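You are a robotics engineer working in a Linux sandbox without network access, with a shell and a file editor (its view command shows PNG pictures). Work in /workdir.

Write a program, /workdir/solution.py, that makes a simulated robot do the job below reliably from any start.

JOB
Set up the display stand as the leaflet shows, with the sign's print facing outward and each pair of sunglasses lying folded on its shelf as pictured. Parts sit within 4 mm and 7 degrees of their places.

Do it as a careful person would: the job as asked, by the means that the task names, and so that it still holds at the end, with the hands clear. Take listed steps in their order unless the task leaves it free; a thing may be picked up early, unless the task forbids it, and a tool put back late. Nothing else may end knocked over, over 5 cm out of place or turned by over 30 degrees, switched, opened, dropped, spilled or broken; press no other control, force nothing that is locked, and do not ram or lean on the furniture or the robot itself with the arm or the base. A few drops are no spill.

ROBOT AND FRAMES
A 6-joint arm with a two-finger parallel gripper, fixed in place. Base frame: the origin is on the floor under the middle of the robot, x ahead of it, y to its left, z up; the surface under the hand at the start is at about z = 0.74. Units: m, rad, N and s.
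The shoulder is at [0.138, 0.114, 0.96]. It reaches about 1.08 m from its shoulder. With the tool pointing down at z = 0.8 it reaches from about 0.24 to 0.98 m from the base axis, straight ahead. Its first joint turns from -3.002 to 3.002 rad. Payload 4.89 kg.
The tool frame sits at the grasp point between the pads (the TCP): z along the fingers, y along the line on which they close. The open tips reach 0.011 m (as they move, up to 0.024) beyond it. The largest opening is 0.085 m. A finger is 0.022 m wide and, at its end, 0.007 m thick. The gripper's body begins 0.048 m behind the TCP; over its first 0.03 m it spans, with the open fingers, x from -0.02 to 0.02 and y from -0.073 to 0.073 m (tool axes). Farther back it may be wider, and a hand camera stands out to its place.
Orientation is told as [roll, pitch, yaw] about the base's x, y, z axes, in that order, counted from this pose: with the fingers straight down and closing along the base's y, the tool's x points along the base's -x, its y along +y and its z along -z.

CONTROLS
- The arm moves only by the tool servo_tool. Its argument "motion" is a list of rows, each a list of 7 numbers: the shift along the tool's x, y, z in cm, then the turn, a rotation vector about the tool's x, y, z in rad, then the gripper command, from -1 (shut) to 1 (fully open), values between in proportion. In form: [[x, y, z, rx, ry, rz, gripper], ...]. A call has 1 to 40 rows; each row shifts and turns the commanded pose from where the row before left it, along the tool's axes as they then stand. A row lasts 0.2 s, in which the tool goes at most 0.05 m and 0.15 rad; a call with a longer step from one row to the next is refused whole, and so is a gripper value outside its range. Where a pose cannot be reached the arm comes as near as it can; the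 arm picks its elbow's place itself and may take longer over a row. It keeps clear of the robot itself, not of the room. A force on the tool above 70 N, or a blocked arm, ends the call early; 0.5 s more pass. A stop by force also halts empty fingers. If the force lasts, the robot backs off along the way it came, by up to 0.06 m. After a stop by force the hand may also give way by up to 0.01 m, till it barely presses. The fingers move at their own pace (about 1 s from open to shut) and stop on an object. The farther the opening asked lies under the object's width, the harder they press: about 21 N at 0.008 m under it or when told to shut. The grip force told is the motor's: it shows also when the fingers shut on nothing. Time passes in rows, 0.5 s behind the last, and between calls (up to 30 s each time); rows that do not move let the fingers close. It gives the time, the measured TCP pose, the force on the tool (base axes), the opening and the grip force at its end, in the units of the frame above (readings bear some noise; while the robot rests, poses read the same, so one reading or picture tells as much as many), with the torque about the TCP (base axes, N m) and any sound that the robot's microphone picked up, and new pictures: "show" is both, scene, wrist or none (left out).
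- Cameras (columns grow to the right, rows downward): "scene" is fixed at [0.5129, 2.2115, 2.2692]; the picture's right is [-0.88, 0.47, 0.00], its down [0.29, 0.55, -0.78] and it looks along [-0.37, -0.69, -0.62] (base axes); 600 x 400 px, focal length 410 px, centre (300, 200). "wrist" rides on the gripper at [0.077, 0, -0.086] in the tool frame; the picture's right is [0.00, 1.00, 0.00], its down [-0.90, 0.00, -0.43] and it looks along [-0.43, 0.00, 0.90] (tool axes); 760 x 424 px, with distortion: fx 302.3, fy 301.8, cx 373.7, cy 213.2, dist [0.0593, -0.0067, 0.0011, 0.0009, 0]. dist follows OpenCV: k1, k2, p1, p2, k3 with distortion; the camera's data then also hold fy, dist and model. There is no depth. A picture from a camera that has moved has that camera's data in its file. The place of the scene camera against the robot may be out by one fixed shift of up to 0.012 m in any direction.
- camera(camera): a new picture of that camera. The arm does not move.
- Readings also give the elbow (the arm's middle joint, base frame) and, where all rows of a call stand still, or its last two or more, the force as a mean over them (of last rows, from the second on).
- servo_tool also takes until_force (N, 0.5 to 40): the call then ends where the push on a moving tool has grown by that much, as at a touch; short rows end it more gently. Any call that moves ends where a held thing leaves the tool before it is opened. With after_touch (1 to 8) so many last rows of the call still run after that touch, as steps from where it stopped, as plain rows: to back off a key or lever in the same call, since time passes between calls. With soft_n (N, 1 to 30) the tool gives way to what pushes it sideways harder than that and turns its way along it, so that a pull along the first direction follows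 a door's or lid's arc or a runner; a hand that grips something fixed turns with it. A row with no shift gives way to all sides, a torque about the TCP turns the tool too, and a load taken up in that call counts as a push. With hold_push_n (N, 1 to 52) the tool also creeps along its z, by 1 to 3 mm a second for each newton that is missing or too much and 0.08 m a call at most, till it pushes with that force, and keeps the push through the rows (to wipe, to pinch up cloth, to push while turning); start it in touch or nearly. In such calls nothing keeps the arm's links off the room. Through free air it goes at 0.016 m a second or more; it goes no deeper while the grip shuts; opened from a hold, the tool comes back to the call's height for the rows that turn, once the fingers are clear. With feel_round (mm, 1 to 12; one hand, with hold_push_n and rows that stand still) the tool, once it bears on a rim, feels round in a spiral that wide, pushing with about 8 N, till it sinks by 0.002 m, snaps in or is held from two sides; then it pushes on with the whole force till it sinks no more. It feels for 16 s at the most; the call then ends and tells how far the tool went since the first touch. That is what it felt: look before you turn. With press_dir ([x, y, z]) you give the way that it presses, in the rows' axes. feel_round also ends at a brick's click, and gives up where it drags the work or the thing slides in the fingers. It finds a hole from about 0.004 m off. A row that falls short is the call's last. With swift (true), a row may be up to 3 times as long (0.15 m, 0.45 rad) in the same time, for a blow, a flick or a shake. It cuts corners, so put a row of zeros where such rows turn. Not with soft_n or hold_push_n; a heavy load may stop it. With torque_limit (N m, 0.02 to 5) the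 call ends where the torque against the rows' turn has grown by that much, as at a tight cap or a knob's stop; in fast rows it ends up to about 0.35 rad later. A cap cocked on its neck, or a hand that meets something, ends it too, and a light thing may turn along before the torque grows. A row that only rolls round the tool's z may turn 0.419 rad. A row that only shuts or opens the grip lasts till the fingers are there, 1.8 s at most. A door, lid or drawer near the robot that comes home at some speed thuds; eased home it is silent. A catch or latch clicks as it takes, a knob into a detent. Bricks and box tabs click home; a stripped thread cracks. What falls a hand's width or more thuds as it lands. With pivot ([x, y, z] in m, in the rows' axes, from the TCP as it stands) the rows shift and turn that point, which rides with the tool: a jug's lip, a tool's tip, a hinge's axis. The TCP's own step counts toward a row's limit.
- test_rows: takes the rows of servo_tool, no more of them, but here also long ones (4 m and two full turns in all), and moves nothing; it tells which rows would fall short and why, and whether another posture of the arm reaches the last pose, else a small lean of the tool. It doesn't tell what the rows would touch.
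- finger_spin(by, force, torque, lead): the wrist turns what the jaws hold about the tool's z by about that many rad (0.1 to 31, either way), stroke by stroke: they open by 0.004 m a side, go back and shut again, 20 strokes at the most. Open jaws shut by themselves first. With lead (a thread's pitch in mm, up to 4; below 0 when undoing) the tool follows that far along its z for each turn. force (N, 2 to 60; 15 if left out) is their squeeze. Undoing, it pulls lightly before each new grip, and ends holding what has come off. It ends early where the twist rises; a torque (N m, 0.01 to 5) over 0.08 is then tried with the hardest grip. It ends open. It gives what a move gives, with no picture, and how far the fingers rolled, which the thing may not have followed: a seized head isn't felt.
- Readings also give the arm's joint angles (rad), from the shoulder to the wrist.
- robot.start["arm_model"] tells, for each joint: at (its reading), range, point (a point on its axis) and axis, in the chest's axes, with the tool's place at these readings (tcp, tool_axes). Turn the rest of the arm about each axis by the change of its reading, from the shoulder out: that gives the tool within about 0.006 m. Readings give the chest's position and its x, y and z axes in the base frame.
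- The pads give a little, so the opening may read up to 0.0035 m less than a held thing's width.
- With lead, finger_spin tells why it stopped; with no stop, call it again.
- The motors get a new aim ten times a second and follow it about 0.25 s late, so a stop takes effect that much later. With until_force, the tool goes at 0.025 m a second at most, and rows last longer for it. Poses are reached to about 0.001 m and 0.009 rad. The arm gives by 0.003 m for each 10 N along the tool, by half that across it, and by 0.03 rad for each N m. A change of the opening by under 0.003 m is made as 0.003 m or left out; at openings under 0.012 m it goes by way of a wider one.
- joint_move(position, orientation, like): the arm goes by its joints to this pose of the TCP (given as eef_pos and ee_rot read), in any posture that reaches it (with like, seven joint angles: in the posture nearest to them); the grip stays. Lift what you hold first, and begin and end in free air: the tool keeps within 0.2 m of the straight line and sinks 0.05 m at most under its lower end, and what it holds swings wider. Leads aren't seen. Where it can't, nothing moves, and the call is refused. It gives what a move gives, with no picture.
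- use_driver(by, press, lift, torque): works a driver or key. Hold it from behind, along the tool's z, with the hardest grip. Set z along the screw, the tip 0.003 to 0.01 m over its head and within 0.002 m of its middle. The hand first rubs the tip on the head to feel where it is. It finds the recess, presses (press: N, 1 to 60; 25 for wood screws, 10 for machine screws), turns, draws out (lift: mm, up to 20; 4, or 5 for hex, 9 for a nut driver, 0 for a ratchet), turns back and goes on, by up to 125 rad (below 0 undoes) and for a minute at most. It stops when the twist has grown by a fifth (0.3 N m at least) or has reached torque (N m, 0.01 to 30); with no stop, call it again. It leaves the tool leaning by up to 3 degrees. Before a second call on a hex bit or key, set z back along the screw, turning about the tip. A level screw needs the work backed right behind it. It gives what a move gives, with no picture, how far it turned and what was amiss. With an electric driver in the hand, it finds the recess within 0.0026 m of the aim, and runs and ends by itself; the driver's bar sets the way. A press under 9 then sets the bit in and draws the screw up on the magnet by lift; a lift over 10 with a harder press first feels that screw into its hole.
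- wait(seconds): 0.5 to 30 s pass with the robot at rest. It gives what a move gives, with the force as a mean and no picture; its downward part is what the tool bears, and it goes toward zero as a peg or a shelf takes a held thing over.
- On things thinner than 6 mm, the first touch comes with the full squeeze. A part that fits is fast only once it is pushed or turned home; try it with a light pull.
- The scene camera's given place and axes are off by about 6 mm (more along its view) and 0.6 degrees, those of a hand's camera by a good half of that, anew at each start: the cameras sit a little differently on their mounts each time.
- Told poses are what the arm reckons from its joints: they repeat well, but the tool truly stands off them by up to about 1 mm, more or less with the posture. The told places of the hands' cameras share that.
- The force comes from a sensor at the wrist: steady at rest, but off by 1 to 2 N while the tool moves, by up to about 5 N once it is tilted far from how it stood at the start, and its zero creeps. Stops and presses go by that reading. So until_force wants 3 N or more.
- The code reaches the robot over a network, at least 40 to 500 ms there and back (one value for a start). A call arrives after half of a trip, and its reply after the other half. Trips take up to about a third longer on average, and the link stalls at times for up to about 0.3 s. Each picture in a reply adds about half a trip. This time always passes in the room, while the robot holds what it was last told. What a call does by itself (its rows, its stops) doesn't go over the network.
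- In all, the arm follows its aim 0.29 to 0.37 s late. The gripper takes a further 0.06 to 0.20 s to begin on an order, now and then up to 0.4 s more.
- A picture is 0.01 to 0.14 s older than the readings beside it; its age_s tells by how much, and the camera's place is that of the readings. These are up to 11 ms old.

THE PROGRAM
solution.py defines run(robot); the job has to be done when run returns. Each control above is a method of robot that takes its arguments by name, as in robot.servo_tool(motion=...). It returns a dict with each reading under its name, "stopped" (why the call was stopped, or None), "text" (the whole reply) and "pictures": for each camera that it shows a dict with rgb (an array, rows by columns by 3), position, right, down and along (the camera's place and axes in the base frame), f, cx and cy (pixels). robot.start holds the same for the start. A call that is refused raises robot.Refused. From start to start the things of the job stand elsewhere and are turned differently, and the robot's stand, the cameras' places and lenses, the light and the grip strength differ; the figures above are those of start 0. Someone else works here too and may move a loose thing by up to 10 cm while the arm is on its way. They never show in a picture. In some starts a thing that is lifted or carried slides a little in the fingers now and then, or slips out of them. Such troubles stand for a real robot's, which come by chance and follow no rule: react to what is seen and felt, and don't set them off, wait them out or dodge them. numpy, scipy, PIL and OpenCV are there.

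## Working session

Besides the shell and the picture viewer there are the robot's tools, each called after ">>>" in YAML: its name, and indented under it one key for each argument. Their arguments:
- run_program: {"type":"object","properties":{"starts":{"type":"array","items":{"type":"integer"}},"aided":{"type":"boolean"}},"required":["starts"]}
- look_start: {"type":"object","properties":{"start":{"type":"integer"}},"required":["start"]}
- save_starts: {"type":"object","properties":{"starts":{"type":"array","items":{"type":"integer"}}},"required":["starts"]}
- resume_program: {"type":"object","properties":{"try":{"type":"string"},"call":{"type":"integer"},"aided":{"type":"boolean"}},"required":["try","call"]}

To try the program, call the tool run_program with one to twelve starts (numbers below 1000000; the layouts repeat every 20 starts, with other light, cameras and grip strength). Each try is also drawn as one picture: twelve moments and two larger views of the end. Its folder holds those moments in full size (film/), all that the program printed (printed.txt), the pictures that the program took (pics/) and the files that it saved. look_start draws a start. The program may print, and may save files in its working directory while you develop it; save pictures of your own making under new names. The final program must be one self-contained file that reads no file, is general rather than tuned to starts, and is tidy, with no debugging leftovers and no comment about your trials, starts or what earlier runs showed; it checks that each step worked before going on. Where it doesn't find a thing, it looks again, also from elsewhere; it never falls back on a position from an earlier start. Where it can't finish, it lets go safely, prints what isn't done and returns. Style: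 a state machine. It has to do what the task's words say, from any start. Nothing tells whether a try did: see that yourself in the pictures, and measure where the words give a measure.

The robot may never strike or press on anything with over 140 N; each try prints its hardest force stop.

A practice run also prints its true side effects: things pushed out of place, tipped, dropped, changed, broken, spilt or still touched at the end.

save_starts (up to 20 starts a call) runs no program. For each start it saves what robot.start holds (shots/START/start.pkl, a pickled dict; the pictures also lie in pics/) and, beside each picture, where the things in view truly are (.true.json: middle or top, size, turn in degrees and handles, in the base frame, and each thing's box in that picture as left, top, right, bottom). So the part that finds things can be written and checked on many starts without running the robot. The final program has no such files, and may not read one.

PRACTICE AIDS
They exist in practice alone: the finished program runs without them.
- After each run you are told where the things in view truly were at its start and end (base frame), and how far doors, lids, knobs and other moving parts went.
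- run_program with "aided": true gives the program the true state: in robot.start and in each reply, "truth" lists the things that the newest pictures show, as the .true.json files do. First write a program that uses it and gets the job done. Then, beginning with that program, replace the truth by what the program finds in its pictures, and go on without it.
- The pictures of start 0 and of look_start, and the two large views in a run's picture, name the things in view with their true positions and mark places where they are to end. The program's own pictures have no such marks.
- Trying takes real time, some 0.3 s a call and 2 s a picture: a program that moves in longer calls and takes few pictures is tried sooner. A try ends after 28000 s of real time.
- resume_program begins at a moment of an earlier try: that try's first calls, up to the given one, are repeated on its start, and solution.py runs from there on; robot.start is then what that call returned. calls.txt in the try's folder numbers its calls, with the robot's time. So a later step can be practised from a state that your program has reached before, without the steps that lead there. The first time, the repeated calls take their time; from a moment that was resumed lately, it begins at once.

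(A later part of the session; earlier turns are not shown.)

```bash
cd /workdir && cat src/e_job.py
```

```text
# ---------------------------------------------------------------- the job

class Hand:
    """The room that the hand takes at some opening, as points in the tool's frame."""

    def __init__(self, opening):
        self.fingers = np.concatenate([box.skin(5 * MM) for box in finger_boxes(opening) + [knuckle_box(opening)]])
        self.body = np.concatenate([box.skin(12 * MM) for box in BODY_BOXES])


def clearance(points, solids):
    """How far the points keep from the solids and the table."""
    near = [box for box in solids if box.distance(points[::1 + len(points) // 300]).min() < 0.08]
    return min([points[:, 2].min() - TABLE] + [box.distance(points).min() for box in near])


class Job:
    """The state machine: each state is a method that gives the next one."""

    def __init__(self, robot):
        self.arm = Arm(robot)
        self.base, self.leaflet = Base(), Leaflet()
        self.trays = [PostTray(), SampleTray()]
        self.posts = [Post(self.base, self.trays[0], size, length)
                      for size, length in (("short", 50), ("medium", 85), ("tall", 120))]
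        self.sign = Sign(self.base, self.trays[1])
        self.shelves = [Shelf(post) for post in self.posts]
        self.glasses = [Glasses(shelf, colour, model) for shelf, colour, model in zip(
            self.shelves, ("yellow", "teal", "pink"), (Glasses.SLIM, Glasses.BOLD, Glasses.SLIM))]
        self.parts = self.posts + [self.sign] + self.shelves + self.glasses
        self.part = self.grip = self.twin = self.hold = self.unladen = self.clearings = None
        self.views, self.snags = [], []
        self.tries, self.hands = Counter(), {}

    def run(self):
        state = self.find_base
        while state:
            try:
                state = state()
            except self.arm.robot.Refused:
                state = self.give_up if self.may_try("refused", 1) else None

    # ------------------------------------------------------------ book-keeping

    def may_try(self, step, limit):
        """Counts a try of a step for the present part, and tells whether it is within the limit."""
        self.tries[step, self.part] += 1
        return self.tries[step, self.part] <= limit

    def hand(self, opening):
        key = round(opening / MM)
        if key not in self.hands:
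            self.hands[key] = Hand(key * MM)
        return self.hands[key]

    def solids(self, *but):
        things = [self.base, self.leaflet] + self.trays + self.parts
        return [box for thing in things if thing not in but for box in thing.solids()]

    def columns(self, *but):
        """What is in the way of something that comes down from above."""
        return [box.column() for box in self.solids(self.leaflet, *but)] + self.leaflet.solids()

    def mounted(self):
        return [part for part in self.parts if part.holder is self.base]

    def due(self):
        """The part of the leaflet's next step."""
        return next((part for part in self.parts if part.holder is not self.base), None)

    def held(self):
        return next((part for part in self.parts if part.holder is self.arm), None)

    def load(self):
        """The held part's boxes in the tool's frame."""
        part = self.held()
        return [box.at(part.local) for box in part.boxes] if part else []

    def holding(self):
        """Whether the fingers stand at the part's width; a rough grip will do for setting it aside."""
        grip, opening = self.grip, self.arm.opening
        if grip.lands is None:
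            return -3.5 * MM < opening - grip.width < 2.5 * MM
        return 0.3 * grip.width < opening < grip.opening - 3 * MM

    def goal(self):
        return self.part.alike(self.part.seat())[self.twin]

    def seated(self, part, slack=1.0):
        """Whether a part lies in its place."""
        if part.pose is None or part.support is not self.base and part.support.holder is not self.base:
            return False
        gaps = [gap(part.pose, seat) for seat in part.alike(part.seat())]
        return any(distance < 3 * MM * slack and angle < 5 * DEG * slack for distance, angle in gaps)

    # ------------------------------------------------------------ planning and moving

    def bulk(self):
        """Points all over the hand and its load, in the tool's frame."""
        hand = self.hand(self.arm.opening)
        load = [box.grown(5 * MM).skin(6 * MM) for box in self.load()]
        return np.concatenate([hand.fingers[::3], hand.body] + load)

    def travel(self, target, speed=0.2):
        """Goes to a pose, up and over whatever is in the way."""
        start, points, solids = self.arm.aim, self.bulk(), self.solids(self.held())
        height = max(start[2, 3], target[2, 3])
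        while True:
            rise, over = (shifted(pose, UP * (height - pose[2, 3])) for pose in (start, target))
            swept = [carry(self.arm.confined(pose), points) for pose in between(rise, over, np.linspace(0, 1, 14))]
            room = min(min(clearance(some, solids), some[:, 2].min() - BASE_TOP) for some in swept)
            if height > 1.15 or room > 0.012:
                break
            height += 0.01
        corners = [pose for pose in (rise, over) if min(gap(pose, start)[0], gap(pose, target)[0]) > 2 * MM]
        return self.arm.move(*corners, target, speed=speed)

    def cost(self, pose, opening, columns):
        """How awkward it is to come straight down to a tool pose; from 20 on it cannot be done."""
        hand, twist, lean, joints = self.hand(opening), posture(pose)[1], np.pi - slant(pose), wrist(pose)[1]
        if (abs(twist) > WRIST_RANGE - 0.5 * lean or lean > 68 * DEG or self.arm.confined(pose) is not pose
                or np.linalg.norm(joints[:, :2], axis=1).min() < BODY_RADIUS or clearance(joints, columns) < 0.06):
            return 100.0
        room = min(clearance(carry(pose, hand.fingers), columns), clearance(carry(pose, hand.body), columns) - 4 * MM)
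        return np.interp(room / MM, (-20, -2.5, 0, 5), (60, 20, 3, 0)) + 0.2 * abs(twist)

    def plan(self, part, pose, *but):
        """The cost of the best grip on a part in this pose, that grip, and the seat's twin that goes with it."""
        around, beside = self.columns(part, *but) + self.snags, self.columns(part, part.support, *but)
        way, best = part.way(pose), (np.inf, None, 0)
        for grip in sorted(way.grips, key=lambda grip: grip.cost):
            if grip.cost >= best[0]:
                break
            no_headway = 4 * min(self.tries["put aside", part], 2) * (grip.lands == way.roll)
            cost, places = grip.cost + no_headway + self.cost(pose @ grip.pose, grip.opening, around), [0]
            if cost < best[0] and grip.lands is None and part is self.due():
                places = [self.cost(seat @ grip.pose, grip.release, beside) for seat in part.alike(part.seat())]
            if cost + min(places) < best[0]:
                best = cost + min(places), grip, int(np.argmin(places))
        return best

    def blocker(self, cost):
        """The loose shelf or pair of sunglasses that does most to make the part's best grip so costly, if any."""
        part = self.part
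        near = [other for other in self.shelves + self.glasses if other is not part and other.holder is None
                and other.pose is not None and gap(other.pose, part.pose)[0] < 0.16]
        costs = [self.plan(part, part.pose, other)[0] + 0.2 * self.plan(other, other.pose)[0] for other in near]
        return near[np.argmin(costs)] if near and min(costs) < cost - 3 else None

    def in_the_open(self, part):
        """Whether a part lies on the table or a tray, with room all round to fall over."""
        lowest = part.heights(part.pose)[0]
        points = np.concatenate([box.grown(0.035).skin(0.01) for box in part.solids()])
        return lowest < TRAY_FLOOR + 4 * MM and clearance(points[points[:, 2] > lowest + 4 * MM], self.columns(part)) > 0

    def way_out(self):
        """The shortest level shift that brings the held part out from under whatever hangs over it."""
        load = np.concatenate([box.grown(-MM).skin(6 * MM) for box in self.part.solids()])
        fingers = carry(self.arm.pose, self.hand(self.arm.opening).fingers)
        solids = self.solids(self.part, self.leaflet)
        over = [box.column() for box in solids if box.corners()[:, 2].min() > load[:, 2].mean()]
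        ways = [turn(z=angle * DEG)[:, 0] for angle in range(0, 360, 15)] if clearance(load, over) < 0 else []
        tight = min(0.0, clearance(load, solids)) - MM
        for distance in np.arange(0.008, 0.15, 0.008):
            ways = [way for way in ways if clearance(fingers + way * distance, solids) > 0
                    and clearance(load + way * distance, solids) > tight]
            for way in ways:
                if clearance(load + way * distance, over) > 3 * MM:
                    return way * distance
        return np.zeros(3)

    def plan_landing(self):
        """A rest for the held part on a bare patch of the table, where it is easy to leave and to take again."""
        part, grip, solids = self.part, self.grip, self.columns(self.part)
        places, room = self.clearings
        room = np.min([room] + [box.distance(places) for box in solids], 0)
        far = np.maximum(np.abs(np.linalg.norm(places[:, :2], axis=1) - 0.6) - 0.14, 0)
        far += 0.6 * np.maximum(np.abs(heading(places.T)) - 65 * DEG, 0)
        flaws = 100 * (0.12 - np.minimum(room, 0.12)) + 50 * far + 3 * np.linalg.norm(places - part.pose[:3, 3], axis=1)
        best, choice = np.inf, None
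        for _ in range(4):
            place, flaw = places[flaws.argmin()], flaws.min()
            flaws[np.linalg.norm(places - place, axis=1) < 0.08] += 100
            for rest in part.lying(TABLE, 360, 20, turn(x=(grip.lands or 0) * DEG)):
                rest = shifted(rest, place * [1, 1, 0])
                cost = flaw + max(self.cost(pose, grip.release, solids) for pose in grip.landing(rest, part.local)[::4])
                if cost < best:
                    best, choice = min((best, choice), (cost + self.plan(part, rest)[0], rest), key=lambda c: c[0])
        return choice

    def set_down(self):
        """Leaves the held part on a bare patch of the table."""
        arm, part = self.arm, self.part
        rest = self.plan_landing()
        path = self.grip.landing(rest, part.local)
        note("landing", part, extra=(np.round(rest[:3, 3], 3), self.grip.lands, len(path)))
        self.travel(shifted(path[0], UP * 0.035), speed=0.15)
        if self.holding():
            arm.move(shifted(path[0], -UP * 0.015), speed=0.012, until_force=3.5)
            note("landed", part, extra=(np.round((arm.pose - path[0])[2, 3] / MM, 1), arm.reading["ft_force"]))
        if self.holding() and len(path) > 1:
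            offsets = np.linspace(arm.pose[2, 3] - path[0][2, 3], 0, len(path))
            arm.move(*[shifted(pose, UP * up) for pose, up in zip(path, offsets)][1:], speed=0.025, until_force=15)
            note("laid", part, extra=arm.reading["text"])
        part.put(part.pose if not self.holding() else rest)
        arm.set_opening(self.grip.release)
        arm.rise(0.05, speed=0.05)

    # ------------------------------------------------------------ looking

    def look(self):
        return self.arm.look(self.load())

    def view_from(self, pose):
        """A picture from this pose, or from as near it as the hand has room and reach."""
        points, solids = self.bulk(), self.solids(self.held())
        pose = self.arm.confined(pose)
        while clearance(carry(pose, points), solids) < 8 * MM and pose[2, 3] < 1.15:
            pose = self.arm.confined(shifted(pose, UP * 0.01))
        self.travel(pose)
        return self.look()

    def overlook(self, side, radius):
        """A picture from high over a place on the table."""
        return self.view_from(viewpoint(turn(z=side) @ [radius, 0, TABLE], 0.49, side, 15 * DEG))

    def sweep(self):
        """Pictures of the table on both sides of the base."""
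        sides = heading(self.base.pose[:3, 3]) + np.linspace(-40, 40, 7) * DEG
        return [self.overlook(side, radius) for side, radius in zip(sides, (0.68, 0.57) * 4)]

    def look_round(self, spot, distance=0.32):
        """Pictures of one place from four sides."""
        return [self.view_from(viewpoint(spot, distance, heading(spot) + yaw * DEG, tilt * DEG))
                for yaw, tilt in ((80, 22), (0, 25), (0, 0), (-80, 22))]

    def refit(self, part, views, leeway, pose=None, **options):
        """Fits a part; others may hide its edges, and so may the block that a post or the sign stands in."""
        pose, held = part.pose if pose is None else pose, part.holder is self.arm
        blocks = [box.grown(1.5 * MM) for box in self.solids(part, self.base, self.leaflet, self.held(), *self.trays)]
        if part.tray and not held and slant(pose) < 20 * DEG:
            foot = np.array([*pose[:2, 3], TRAY_FLOOR])
            if part.tray.pose is None or min(box.distance(foot) for box in self.base.solids() + part.tray.solids()) < MM:
                blocks.append(Box([-0.06, -0.06, 0], [0.06, 0.06, BASE_TOP + MM], frame(foot * [1, 1, 0])))
        way = part if held else part.way(pose)
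        fit = fit_pose(way.edges, pose, views, leeway, blocks, way.screens, held=held, **options)
        fit.quality, fit.latest = min(fit.quality / way.par, 1), min(fit.latest / way.par, 1)
        return fit

    def refit_loose(self, part, views, pose=None, share=1.0):
        """Fits a loose part with a share of its play; it is taken to lie flat unless it plainly leans."""
        pose = part.pose if pose is None else pose
        way = part.way(pose)
        leans = pose[2, :3] @ way.lean[2] < np.cos(3 * DEG)
        play = np.maximum(way.play, leans * np.array([0, 0, 3, 5, 5, 0])) * share
        rolls = (0, -30, 30) if part in self.posts and way is not part else (0,)
        fit = max((self.refit(part, views, play, pose @ frame(rot=turn(z=roll * DEG)), axes=pose[:3, :3] @ way.lean.T)
                   for roll in rolls), key=lambda fit: fit.quality)
        lean = np.cross(fit.pose[:3, :3] @ way.lean[2], UP)
        if 0.01 * DEG < np.linalg.norm(lean) < 10 * DEG:
            flat = self.refit(part, views, play * (0.5, 0.5, 0.5, 0, 0, 0.5), swung(fit.pose, fit.pose[:3, 3], lean))
            fit = flat if np.linalg.norm(lean) < 3 * DEG or flat.quality > fit.quality - 0.08 else fit
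        fit.pose = min(part.alike(part.corrected(fit.pose, views)), key=lambda twin: gap(pose, twin)[1])
        return fit

    def refit_held(self, view):
        """Finds how the part lies between the fingers; it is taken to have slid only where the picture says so.

        A post shows too few ends for that, so its slide is left to the touch on the base.
        """
        part, tool = self.part, self.arm.pose
        options = {"axes": tool[:3, :3], "about": carry(tool, UP * 5 * MM)}
        fit = self.refit(part, [view], part.slack, tool @ self.hold, **options)
< truncated lines 274-424 >
...era, base.edges, [views[i] for i in good], [fits[i].pose for i in good])
        note("calibrated", base, fit)
        if fit.quality < 0.7:
            return self.learn_camera
        base.put(fit.pose)
        fit = self.refit(self.leaflet, views, (8, 8, 0.5, 0, 0, 2))
        note("leaflet", self.leaflet, fit)
        self.leaflet.put(fit.pose if fit.quality > 0.5 else self.leaflet.pose)
        chart = Chart(views, base.pose[:3, 3], 0.55, 4 * MM)
        self.clearings = chart.clearings(TABLE)
        self.take_stock(chart)
        places, room = self.clearings
        middles = [thing.pose[:2, 3] for thing in [base] + self.parts if thing.pose is not None]
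        self.arm.keep_within([places[room > 0.012, :2]], middles + [np.zeros(2)], 0.29)
        return self.choose

    def survey(self):
        """Looks over the whole table again."""
        if not self.may_try("survey", 3):
            return self.give_up
        self.arm.set_opening(MAX_OPENING)
        views = self.sweep()
        self.locate_stand(views)
        self.take_stock(Chart(views, self.base.pose[:3, 3], 0.55, 4 * MM))
        return self.choose

    def seek(self):
        """Looks for the part round the place where it last was."""
        if not self.may_try("seek", 12):
            return self.give_up
        spot = np.array([*self.part.last[:2, 3], BASE_TOP])
        self.snags = []
        self.travel(shifted(self.arm.aim, UP * 0.04))
        self.arm.set_opening(MAX_OPENING)
        views = self.look_round(spot)
        self.part.put(None)
        if gap(frame(spot), self.base.pose)[0] < 0.2:
            self.locate_stand(views)
        self.take_stock(Chart(views, spot, 0.16, 3 * MM))
        return self.choose

    # ------------------------------------------------------------ states: one part after the other

    def choose(self):
        """Takes up the leaflet's next step."""
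        for part in self.parts:
            if part.holder is None and self.seated(part, 1 + 0.3 * (self.tries["insert", part] > 2)):
                part.put(part.pose, self.base)
        part = self.due()
        if part is not self.part:
            self.part, self.snags = part, []
        if part is None:
            return self.inspect
        if part in self.shelves and not self.tries["approach", part]:
            self.deal_shelves()
        return self.survey if part.pose is None else self.approach

    def deal_shelves(self):
        """The shelves are all alike: the next one is the one that is easiest to take."""
        waiting = [shelf for shelf in self.shelves if shelf.holder is None]
        found = [shelf.pose for shelf in waiting if shelf.pose is not None]

        def deal(first):
            for shelf, pose in zip(waiting, found[first:] + found[:first] + [None] * len(waiting)):
                shelf.put(pose)
            return self.plan(self.part, self.part.pose)[0]

        if found:
            deal(min(range(len(found)), key=deal))

    def approach(self):
        """Looks at the part from one side of its grip and from just above it."""
        if not self.may_try("approach", 16):
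            return self.give_up
        part = self.part
        cost, self.grip, self.twin = self.plan(part, part.pose)
        note("plan", part, extra="%s %.1f" % (self.grip and self.grip.lands, cost))
        if part.way(part.pose).on_edge and (not self.grip or self.in_the_open(part)):
            return self.nudge
        if cost > 16 and part is self.due() and self.may_try("clear", 4):
            self.part = self.blocker(cost) or part
            if self.part is not part:
                note("blocker", self.part)
                return self.approach
        if cost > 20 + 5 * min(self.tries["hemmed in", part], 3):
            return self.seek if self.may_try("hemmed in", 4) else self.give_up
        self.arm.set_opening(self.grip.opening)
        self.views = []
        for aside, above, share in ((0.06, 0.06, (1, 1, 0.2, 0.2, 0.2, 1)), (0, 0.012, 1)):
            pick = part.pose @ self.grip.pose
            tips = carry(pick, self.hand(self.grip.opening).fingers)[:, 2].min()
            lift, solids, points = part.heights(part.pose)[1] + above - tips, self.solids(), self.bulk()
            poses = [pick @ frame([0, side, -lift]) for side in (aside, -aside)] if aside else [shifted(pick, UP * lift)]
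            pose = max(poses, key=lambda pose: clearance(carry(pose, points), solids))
            self.views.append(self.view_from(pose))
            fit = self.refit_loose(part, self.views, share=share)
            note("near", part, fit)
            if fit.latest < part.proof:
                return self.seek
            turned = gap(part.pose, fit.pose)[1]
            part.put(fit.pose)
            if turned > 25 * DEG:
                return self.choose
        return self.grasp

    def grasp(self):
        """Comes down round the part, shuts the fingers and lifts it out."""
        arm, part, grip = self.arm, self.part, self.grip
        pick, unladen = part.pose @ grip.pose, arm.weight
        above = shifted(pick, UP * (arm.aim[2, 3] - pick[2, 3]))
        if not arm.move(above, pick, speed=0.025, until_force=5) and gap(arm.pose, pick)[0] > 2.5 * MM:
            note("bumped", part, extra=arm.reading["text"])
            return self.back_off
        self.views.append(self.look())
        fit = self.refit_loose(part, self.views, share=0.4)
        if fit.latest < part.proof:
            fit = self.refit_loose(part, self.views)
        self.unladen = max(unladen, arm.weight)
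        note("between", part, fit)
        if fit.latest < part.proof:
            return self.back_off
        part.put(fit.pose)
        distance, angle = gap(pick, part.pose @ grip.pose)
        if distance > 0.7 * MM or angle > DEG:
            arm.move(part.pose @ grip.pose, speed=0.02, until_force=5)
        arm.set_opening(0)
        note("gripped", part, extra=(arm.opening, arm.reading["finger_force"], arm.reading["ft_force"]))
        if not self.holding():
            arm.set_opening(grip.opening)
            return self.back_off
        self.hold = grip.squared(inverse(arm.pose) @ part.pose)
        return self.lift

    def lift(self):
        """Lifts the part out, unless it pulls on something."""
        arm, part, start = self.arm, self.part, self.arm.aim
        part.put(arm.pose @ self.hold, arm)
        for height, speed in ((6 * MM, 0.02), (0.028, 0.04)):
            arm.rise(height, speed=speed)
            if not self.holding():
                return self.lost
            if arm.weight - self.unladen > 3.2:
                note("STUCK", part, extra=arm.weight - self.unladen)
                arm.move(shifted(arm.aim, UP * (start[2, 3] - arm.aim[2, 3])), speed=0.02, until_force=12)
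                part.put(part.pose)
                arm.set_opening(self.grip.opening)
                return self.seek
            aside = self.way_out()
            if aside.any():
                note("way out", part, extra=aside)
                arm.move(shifted(arm.aim, aside), speed=0.02, until_force=6)
        if self.grip.lands is not None or part is not self.due():
            return self.put_aside
        return self.bring if self.refit_held(self.look()) or not self.may_try("doubt", 1) else self.put_aside

    def back_off(self):
        """Leaves a grip that did not work, and keeps the fingertips away from that place."""
        arm = self.arm
        self.snags += [Box(tip.low + UP * 0.035, tip.high, arm.pose).column()
                       for tip in finger_boxes(arm.opening)[::4]]
        arm.rise(0.05, speed=0.05)
        return self.approach

    def bring(self):
        """Carries the part to just beside its seat and looks at both."""
        if not self.may_try("bring", 14):
            return self.give_up
        part = self.part
        stand, goal = self.base.pose, self.goal()
        aside = unit((goal @ inverse(part.local))[:3, 0] * [1, 1, 0]) * -0.016
        arrived = self.travel(shifted(goal, UP * (part.depth + 0.025) + aside) @ inverse(part.local), speed=0.15)
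        if not self.holding():
            return self.lost
        if not arrived:
            self.arm.rise(0.04)
            return self.find_stand
        view = self.look()
        if not self.refit_held(view) and self.may_try("doubt", 2):
            return self.put_aside
        view.load = [box.at(view.tool).grown(2 * MM) for box in self.load()]
        if not self.refit_stand([view]) and self.may_try("find stand", 2):
            return self.find_stand
        if gap(stand, self.base.pose)[0] > 4 * MM:
            return self.bring
        return self.touch_down if part.support is self.base else self.insert

    def find_stand(self):
        """Looks for the stand from farther away, with the part still in the hand."""
        views = self.look_round(self.base.pose[:3, 3], 0.42)
        if not self.holding():
            return self.lost
        return self.bring if self.locate_stand(views) else self.put_aside

    def touch_down(self):
        """Stands a post or the sign on the base: the touch tells how far it sticks out, the picture how it leans."""
        arm, part = self.arm, self.part
        top = self.base.heights(self.base.pose)[1]
        arm.rise(top - part.heights(part.pose)[0] - 0.015, speed=0.012, until_force=4)
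        if not self.holding():
            return self.lost
        view = self.look()
        touching = shifted(part.pose, UP * (top - part.heights(part.pose)[0]))
        fit = self.refit(part, [view], (0.5, 0.5, 0.3, 0.5, 1.5, 1), touching,
                         axes=view.tool[:3, :3], about=carry(view.tool, UP * 5 * MM))
        note("touch", part, fit, view.tool)
        part.put(fit.pose if fit.quality > 0.6 else touching, arm)
        self.hold = part.local
        self.refit_stand([view])
        arm.rise(4 * MM, speed=0.02)
        return self.insert

    def insert(self):
        """Lowers the part into its seat by feel."""
        arm, part = self.arm, self.part
        if not self.may_try("insert", 8):
            return self.give_up
        home = self.goal() @ inverse(part.local)
        over = shifted(home, UP * (part.depth + 4 * MM))
        arm.move(shifted(over, UP * max(0.0, arm.aim[2, 3] - over[2, 3])), over, speed=0.025, until_force=6)
        short, felt = np.inf, not part.depth
        for _ in range(6):
            before = short
            beyond, force = (6 * MM, 9) if part.depth else (0.5 * MM, 4)
            arm.move(shifted(home, -UP * beyond), speed=0.008, until_force=force)
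            if not self.holding():
                return self.lost
            short = arm.pose[2, 3] - home[2, 3]
            note("down", part, extra=(np.float64(round(short / MM, 1)), arm.reading["ft_force"], bool(arm.reading["stopped"])))
            if short < 2.5 * MM or before - short < MM and (felt or short < part.depth / 2):
                break
            if before - short < MM:
                felt = True
                arm.send([np.zeros(6)] * 4, hold_push_n=10, feel_round=3, press_dir=(-arm.aim[2, :3]).tolist())
                note("felt", part, extra=(arm.reading.get("the tool went since the first touch"), bool(arm.reading["stopped"])))
                home[:2, 3] = arm.pose[:2, 3]
        missed = short < -4.5 * MM and not arm.reading["stopped"]
        if short < max(part.depth / 2, 6 * MM) and not missed:
            return self.release
        arm.rise(0.025, speed=0.04)
        return self.bring if self.tries["insert", part] % 2 else self.put_aside

    def release(self):
        """Lets go, draws back and looks at how the part sits."""
        arm, part = self.arm, self.part
        part.put(part.pose)
        arm.set_opening(self.grip.release)
        arm.rise(0.085)
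        view = self.look()
        self.refit_stand([view])
        goal = self.goal()
        if isinstance(part, Post):
            foot = carry(goal, UP * (10 - part.top) * MM)
            fit = self.refit(part, [view], (0.3, 0.3, 1, 1.5, 1.5, 2), goal, about=foot)
        else:
            fit = self.refit(part, [view], (2, 2, 1, 1.5, 1.5, 2), goal)
        note("placed", part, fit, goal, old=goal)
        part.put(fit.pose)
        return self.choose if fit.quality > 0.65 and self.seated(part) else self.seek

    # ------------------------------------------------------------ states: mishaps and the end

    def lost(self):
        """The part has left the fingers."""
        note("LOST", self.part, extra=self.arm.reading["text"])
        self.part.put(frame([*self.part.pose[:2, 3], TABLE], self.part.pose[:3, :3]))
        return self.seek

    def put_aside(self):
        """Sets the held part down to take it afresh; a fallen one is turned towards upright on the way."""
        self.tries["put aside", self.part] += 1
        self.set_down()
        return self.seek

    def nudge(self):
        """Tips a part that stands on its edge: pushes its top towards its underside, and follows it down."""
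        arm, part, opening = self.arm, self.part, 0.06
        corners = np.concatenate([box.corners() for box in part.solids()])
        way = -unit(part.pose[:3, 2] * [1, 1, 0])
        along = (corners - part.pose[:3, 3]) @ way
        middle = part.pose[:3, 3] * [1, 1, 0] + UP * (corners[:, 2].max() + tip_reach(opening))
        rot = min((turn(z=heading(side * way)) @ FINGERS_DOWN for side in (1, -1)),
                  key=lambda rot: abs(posture(frame(middle, rot))[1]))
        start = frame(middle + way * (along.min() - 0.018) - UP * 5 * MM, rot)
        end = frame(middle + way * (along.max() + 0.018) - UP * 0.018, rot)
        self.travel(shifted(start, UP * 0.04))
        arm.set_opening(opening)
        arm.move(start, end, speed=0.02, until_force=6)
        note("nudged", part, extra=arm.reading["text"])
        return self.seek

    def inspect(self):
        """Looks the finished stand over; whatever is not in its place is taken up again."""
        self.arm.set_opening(MAX_OPENING)
        views = self.look_round(self.base.pose[:3, 3] + UP * 0.07)
        self.locate_stand(views)
        for part in self.shelves + self.glasses:
            fit = self.refit(part, views, (2, 2, 0.1, 0.1, 0.1, 2))
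            note("final", part, fit, part.seat(), old=min(part.alike(part.seat()), key=lambda s: gap(s, fit.pose)[1]))
            part.put(fit.pose, self.base)
            if fit.quality < 0.5 or not self.seated(part, 1.3):
                self.part = part
                part.put(part.pose)
                return self.seek
        return self.park

    def give_up(self):
        if self.held():
            self.set_down()
        print("Not done:", ", ".join(part.name for part in self.parts if part.holder is not self.base))
        return self.park

    def park(self):
        """Lifts the hand clear of everything."""
        self.arm.rise(max(0.0, 1.05 - self.arm.aim[2, 3]))


def run(robot):
    Job(robot).run()
```

```bash
cd /workdir && sed -n 268,430p src/e_job.py
```

```text
        A post shows too few ends for that, so its slide is left to the touch on the base.
        """
        part, tool = self.part, self.arm.pose
        options = {"axes": tool[:3, :3], "about": carry(tool, UP * 5 * MM)}
        fit = self.refit(part, [view], part.slack, tool @ self.hold, **options)
        note("held", part, fit, tool, old=tool @ self.hold)
        if fit.quality < 0.8 and part not in self.posts:
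            slim = part is self.sign
            starts = [shifted(tool @ frame(rot=turn(y=pitch * DEG)) @ self.hold, -UP * drop * MM)
                      for drop in (0, 10, 20) for pitch in ((0,) if slim else (0, -10, 10, -20, 20))]
            leeway = np.maximum(part.slack, (0, 0, 5, 0, 0, 0) if slim else (3, 0, 5, 0, 6, 0))
            slid = max((self.refit(part, [view], leeway, pose, **options) for pose in starts), key=lambda f: f.quality)
            note("  wide", part, slid, tool, old=tool @ self.hold)
            if slid.quality > max(fit.quality + 0.15, 0.7):
                fit, self.hold = slid, inverse(tool) @ slid.pose
        if fit.quality > 0.5:
            part.put(fit.pose, self.arm)
        return fit.quality > part.proof - 0.1

    def refit_stand(self, views, pose=None, leeway=(3, 3, 0.3, 0, 0, 2)):
        """Fits the base together with what is mounted on it."""
        base, mounted = self.base, self.mounted()
        edges = sum((part.edges.at(part.local) for part in mounted), base.edges)
        own = [box.at(part.local) for part in mounted for box in part.boxes[:1 if part in self.glasses else None]]
        own = [box.grown(-0.7 * MM) for box in own + base.boxes]
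        blocks = [box.grown(2 * MM) for box in self.solids(base, self.leaflet, self.held(), *self.trays, *mounted)]
        for edges in (edges, base.edges):
            fit = fit_pose(edges, base.pose if pose is None else pose, views, leeway, blocks, own)
            note("stand", base, fit)
            if fit.quality > (0.5 if gap(fit.pose, base.pose)[0] < 2 * MM else 0.65):
                base.put(fit.pose)
                return True
        return False

    def locate_stand(self, views):
        """Fits the stand where it was, or else where these views show it."""
        if self.refit_stand(views):
            return True
        marks = self.base.marks + [(part.marks[0][0], carry(part.local, part.marks[0][1])) for part in self.mounted()]
        places = Chart(views, self.base.pose[:3, 3], 0.2, 4 * MM).search(marks, self.base.rests, 4)
        return any(self.refit_stand(views, pose, (6, 6, 0.5, 0, 0, 4)) for _, pose in places)

    def locate_tray(self, tray, views):
        """Fits a tray where it was, or else round a part that stands in it."""
        fit = Fit(None) if tray.pose is None else self.refit(tray, views, (2, 2, 0.3, 0, 0, 1))
        for part in self.parts:
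            doubted = fit.quality < 0.6 and (tray.pose is None or fit.shown > 0.3)
            if doubted and part.tray is tray and part.holder is None and part.pose is not None:
                place = part.pose[:3, 3] * [1, 1, 0] + UP * (TABLE + part.home[2, 3])
                poses = [frame(place, turn(z=angle * DEG)) @ inverse(part.home) for angle in range(0, 360, 10)]
                fit = max((self.refit(tray, views[:7], (2, 2, 0.3, 0, 0, 3), pose, about=place) for pose in poses),
                          key=lambda fit: fit.quality * min(fit.shown, 0.5))
                note("found", tray, fit)
        if fit.quality >= 0.6 and fit.shown > 0.15:
            tray.put(fit.pose)

    def guesses(self, part):
        """How a loose part may lie, in rounds from likely to odd: as laid out, flat on something, leaning."""
        yield [(part, part.rests, (1.2, 1.2, 0.2, 0, 0, 1))]
        floors = [TABLE + 3 * MM, TRAY_FLOOR + 12 * MM, BASE_TOP]
        floors += [shelf.heights(shelf.pose)[1] for shelf in self.shelves if shelf.holder is self.base]
        ways = [part, *part.falls]
        yield [(way, [rest for floor in floors for rest in part.lying(floor, 360, 6, way.lean)], 1.2) for way in ways]
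        leans = [turn(*axis * angle * DEG) for axis in np.eye(3)[:2] for angle in (-40, -25, -12, 12, 25, 40)]
        yield [(way, [rest for lean in leans for floor in floors[:3:2] for rest in
                      part.lying(floor, 360, 8, lean @ way.lean)], 1.5) for way in ways]

    def locate(self, part, chart):
        """Searches a chart for a loose part, which is likelier near its last place and may lie in any way."""
        alike = [box for other in self.parts if type(other) is type(part) in (Post, Shelf) for box in other.solids()]
        known = self.solids(self.leaflet) + [box.at(self.leaflet.pose) for box in self.leaflet.strips]
        chart.ignore([(box.corners()[:, 2].max(), box) for box in known] + [(2, box.grown(2 * MM)) for box in alike])

        def merit(fit):
            far = 0 if part.last is None else ramp(gap(fit.pose, part.last)[0], 0.12, 0.4)
            within = np.linalg.norm(fit.pose[:2, 3]) < 1.02
            return chart.rate(part.way(fit.pose).marks, fit.pose) * fit.quality * (1 - 0.25 * far) * within

        best, found, expected = 0.45, None, []
        if self.tries["insert", part]:
            expected = [(part.seat(), 0.62)]
        elif not self.tries["bring", part] and part.tray and part.tray.pose is not None:
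            expected = [(part.tray.pose @ part.home, 0.5)]
        for pose, proof in expected:
            fit = self.refit_loose(part, chart.views, pose, 0.6)
            best, found = (max(fit.quality, 0.62), fit) if fit.quality > proof else (best, None)
        for number, guesses in enumerate(self.guesses(part)):
            if found and number and not self.tries["approach", part] or best > 0.68 and number > 1:
                break
            for way, rests, share in guesses:
                for score, pose in chart.search(way.marks, rests, 4):
                    for angle in ((0, 30, 60) if way in self.posts else (0,)) if score > max(best - 0.1, 0.52) else ():
                        fit = self.refit_loose(part, chart.views, pose @ frame(rot=turn(z=angle * DEG)), share)
                        if merit(fit) > best + 0.015 * number:
                            best, found = merit(fit), fit
        if found:
            part.put(found.pose)
            note("found", part, found, extra="merit %.2f slant %.0f" % (best, slant(found.pose) / DEG))

    def take_stock(self, chart):
        """Finds the loose parts that a chart covers or that are missing, and then the trays."""
        loose = [part for part in self.glasses + self.shelves + [self.sign] + self.posts[::-1]
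                 if part.holder is None and (part.last is None or chart.covers(part.last))]
        for part in loose:
            if part.pose is not None:
                fit = self.refit_loose(part, chart.views)
                part.put(fit.pose if fit.quality > 0.65 else part.pose if fit.shown < 0.3 else None)
        for part in loose:
            if part.pose is None:
                self.locate(part, chart)
            if part.tray and part.tray.pose is None:
                self.locate_tray(part.tray, chart.views)
                if part.pose is not None:
                    part.put(part.corrected(part.pose, chart.views))
        for tray in self.trays:
            if tray.pose is not None and chart.covers(tray.pose, 0.1):
                self.locate_tray(tray, chart.views)

    # ------------------------------------------------------------ states: getting to know the table

    def find_base(self):
        """Looks down on the table ahead and to both sides until the base shows."""
        base, ahead, views = self.base, heading(self.arm.pose[:3, 3]), []
        self.arm.rise(max(0.0, 1.1 - self.arm.pose[2, 3]))
        for radius, sides in ((0.57, (0, -40, 40)), (0.72, (0, -40, 40)), (0.57, (70, -70))):
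            for side in sides:
                views.append(self.overlook(ahead + side * DEG, radius))
                self.arm.camera.balance(views)
                chart = Chart(views[-1:], views[-1].eye, 0.55, 4 * MM)
                for _, pose in chart.search(base.marks, base.rests, 4):
                    fit = self.refit(base, chart.views, (10, 10, 6, 0.5, 0.5, 4), pose)
                    note("base?", base, fit, old=pose)
                    if fit.quality > 0.8 and fit.shown > 0.5:
                        base.put(fit.pose)
                        return self.learn_camera
        return self.give_up

    def learn_camera(self):
        """Surveys the table, then learns the camera's seat from views all round the base."""
        if not self.may_try("learn", 3):
            return self.give_up
        camera, base = self.arm.camera, self.base
        camera.mount = CAMERA_MOUNT
        views = self.sweep()
        camera.balance(views)
        chart = Chart(views, base.pose[:3, 3], 0.55, 4 * MM)
        self.leaflet.put(chart.search(self.leaflet.marks, self.leaflet.rests, 1)[0][1])
        base.put(chart.search(base.marks, base.rests, 1)[0][1])
        top = carry(base.pose, UP * base.TOP * MM)
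        for yaw, tilt, distance in ((90, 25, 0.27), (0, 30, 0.25), (0, 0, 0.3), (-90, 25, 0.27), (-160, 10, 0.27)):
            views.append(self.view_from(viewpoint(top, distance, heading(top) + yaw * DEG, tilt * DEG)))
        fits = [self.refit(base, [view], (10, 10, 6, 0.5, 0.5, 4)) for view in views]
        good = [i for i, fit in enumerate(fits) if fit.quality > 0.7 and fit.shown > 0.4]
        if len(views) - 5 not in good[-5:-4]:
            return self.learn_camera
        fit = calibrate(camera, base.edges, [views[i] for i in good], [fits[i].pose for i in good])
        note("calibrated", base, fit)
        if fit.quality < 0.7:
            return self.learn_camera
        base.put(fit.pose)
        fit = self.refit(self.leaflet, views, (8, 8, 0.5, 0, 0, 2))
        note("leaflet", self.leaflet, fit)
```

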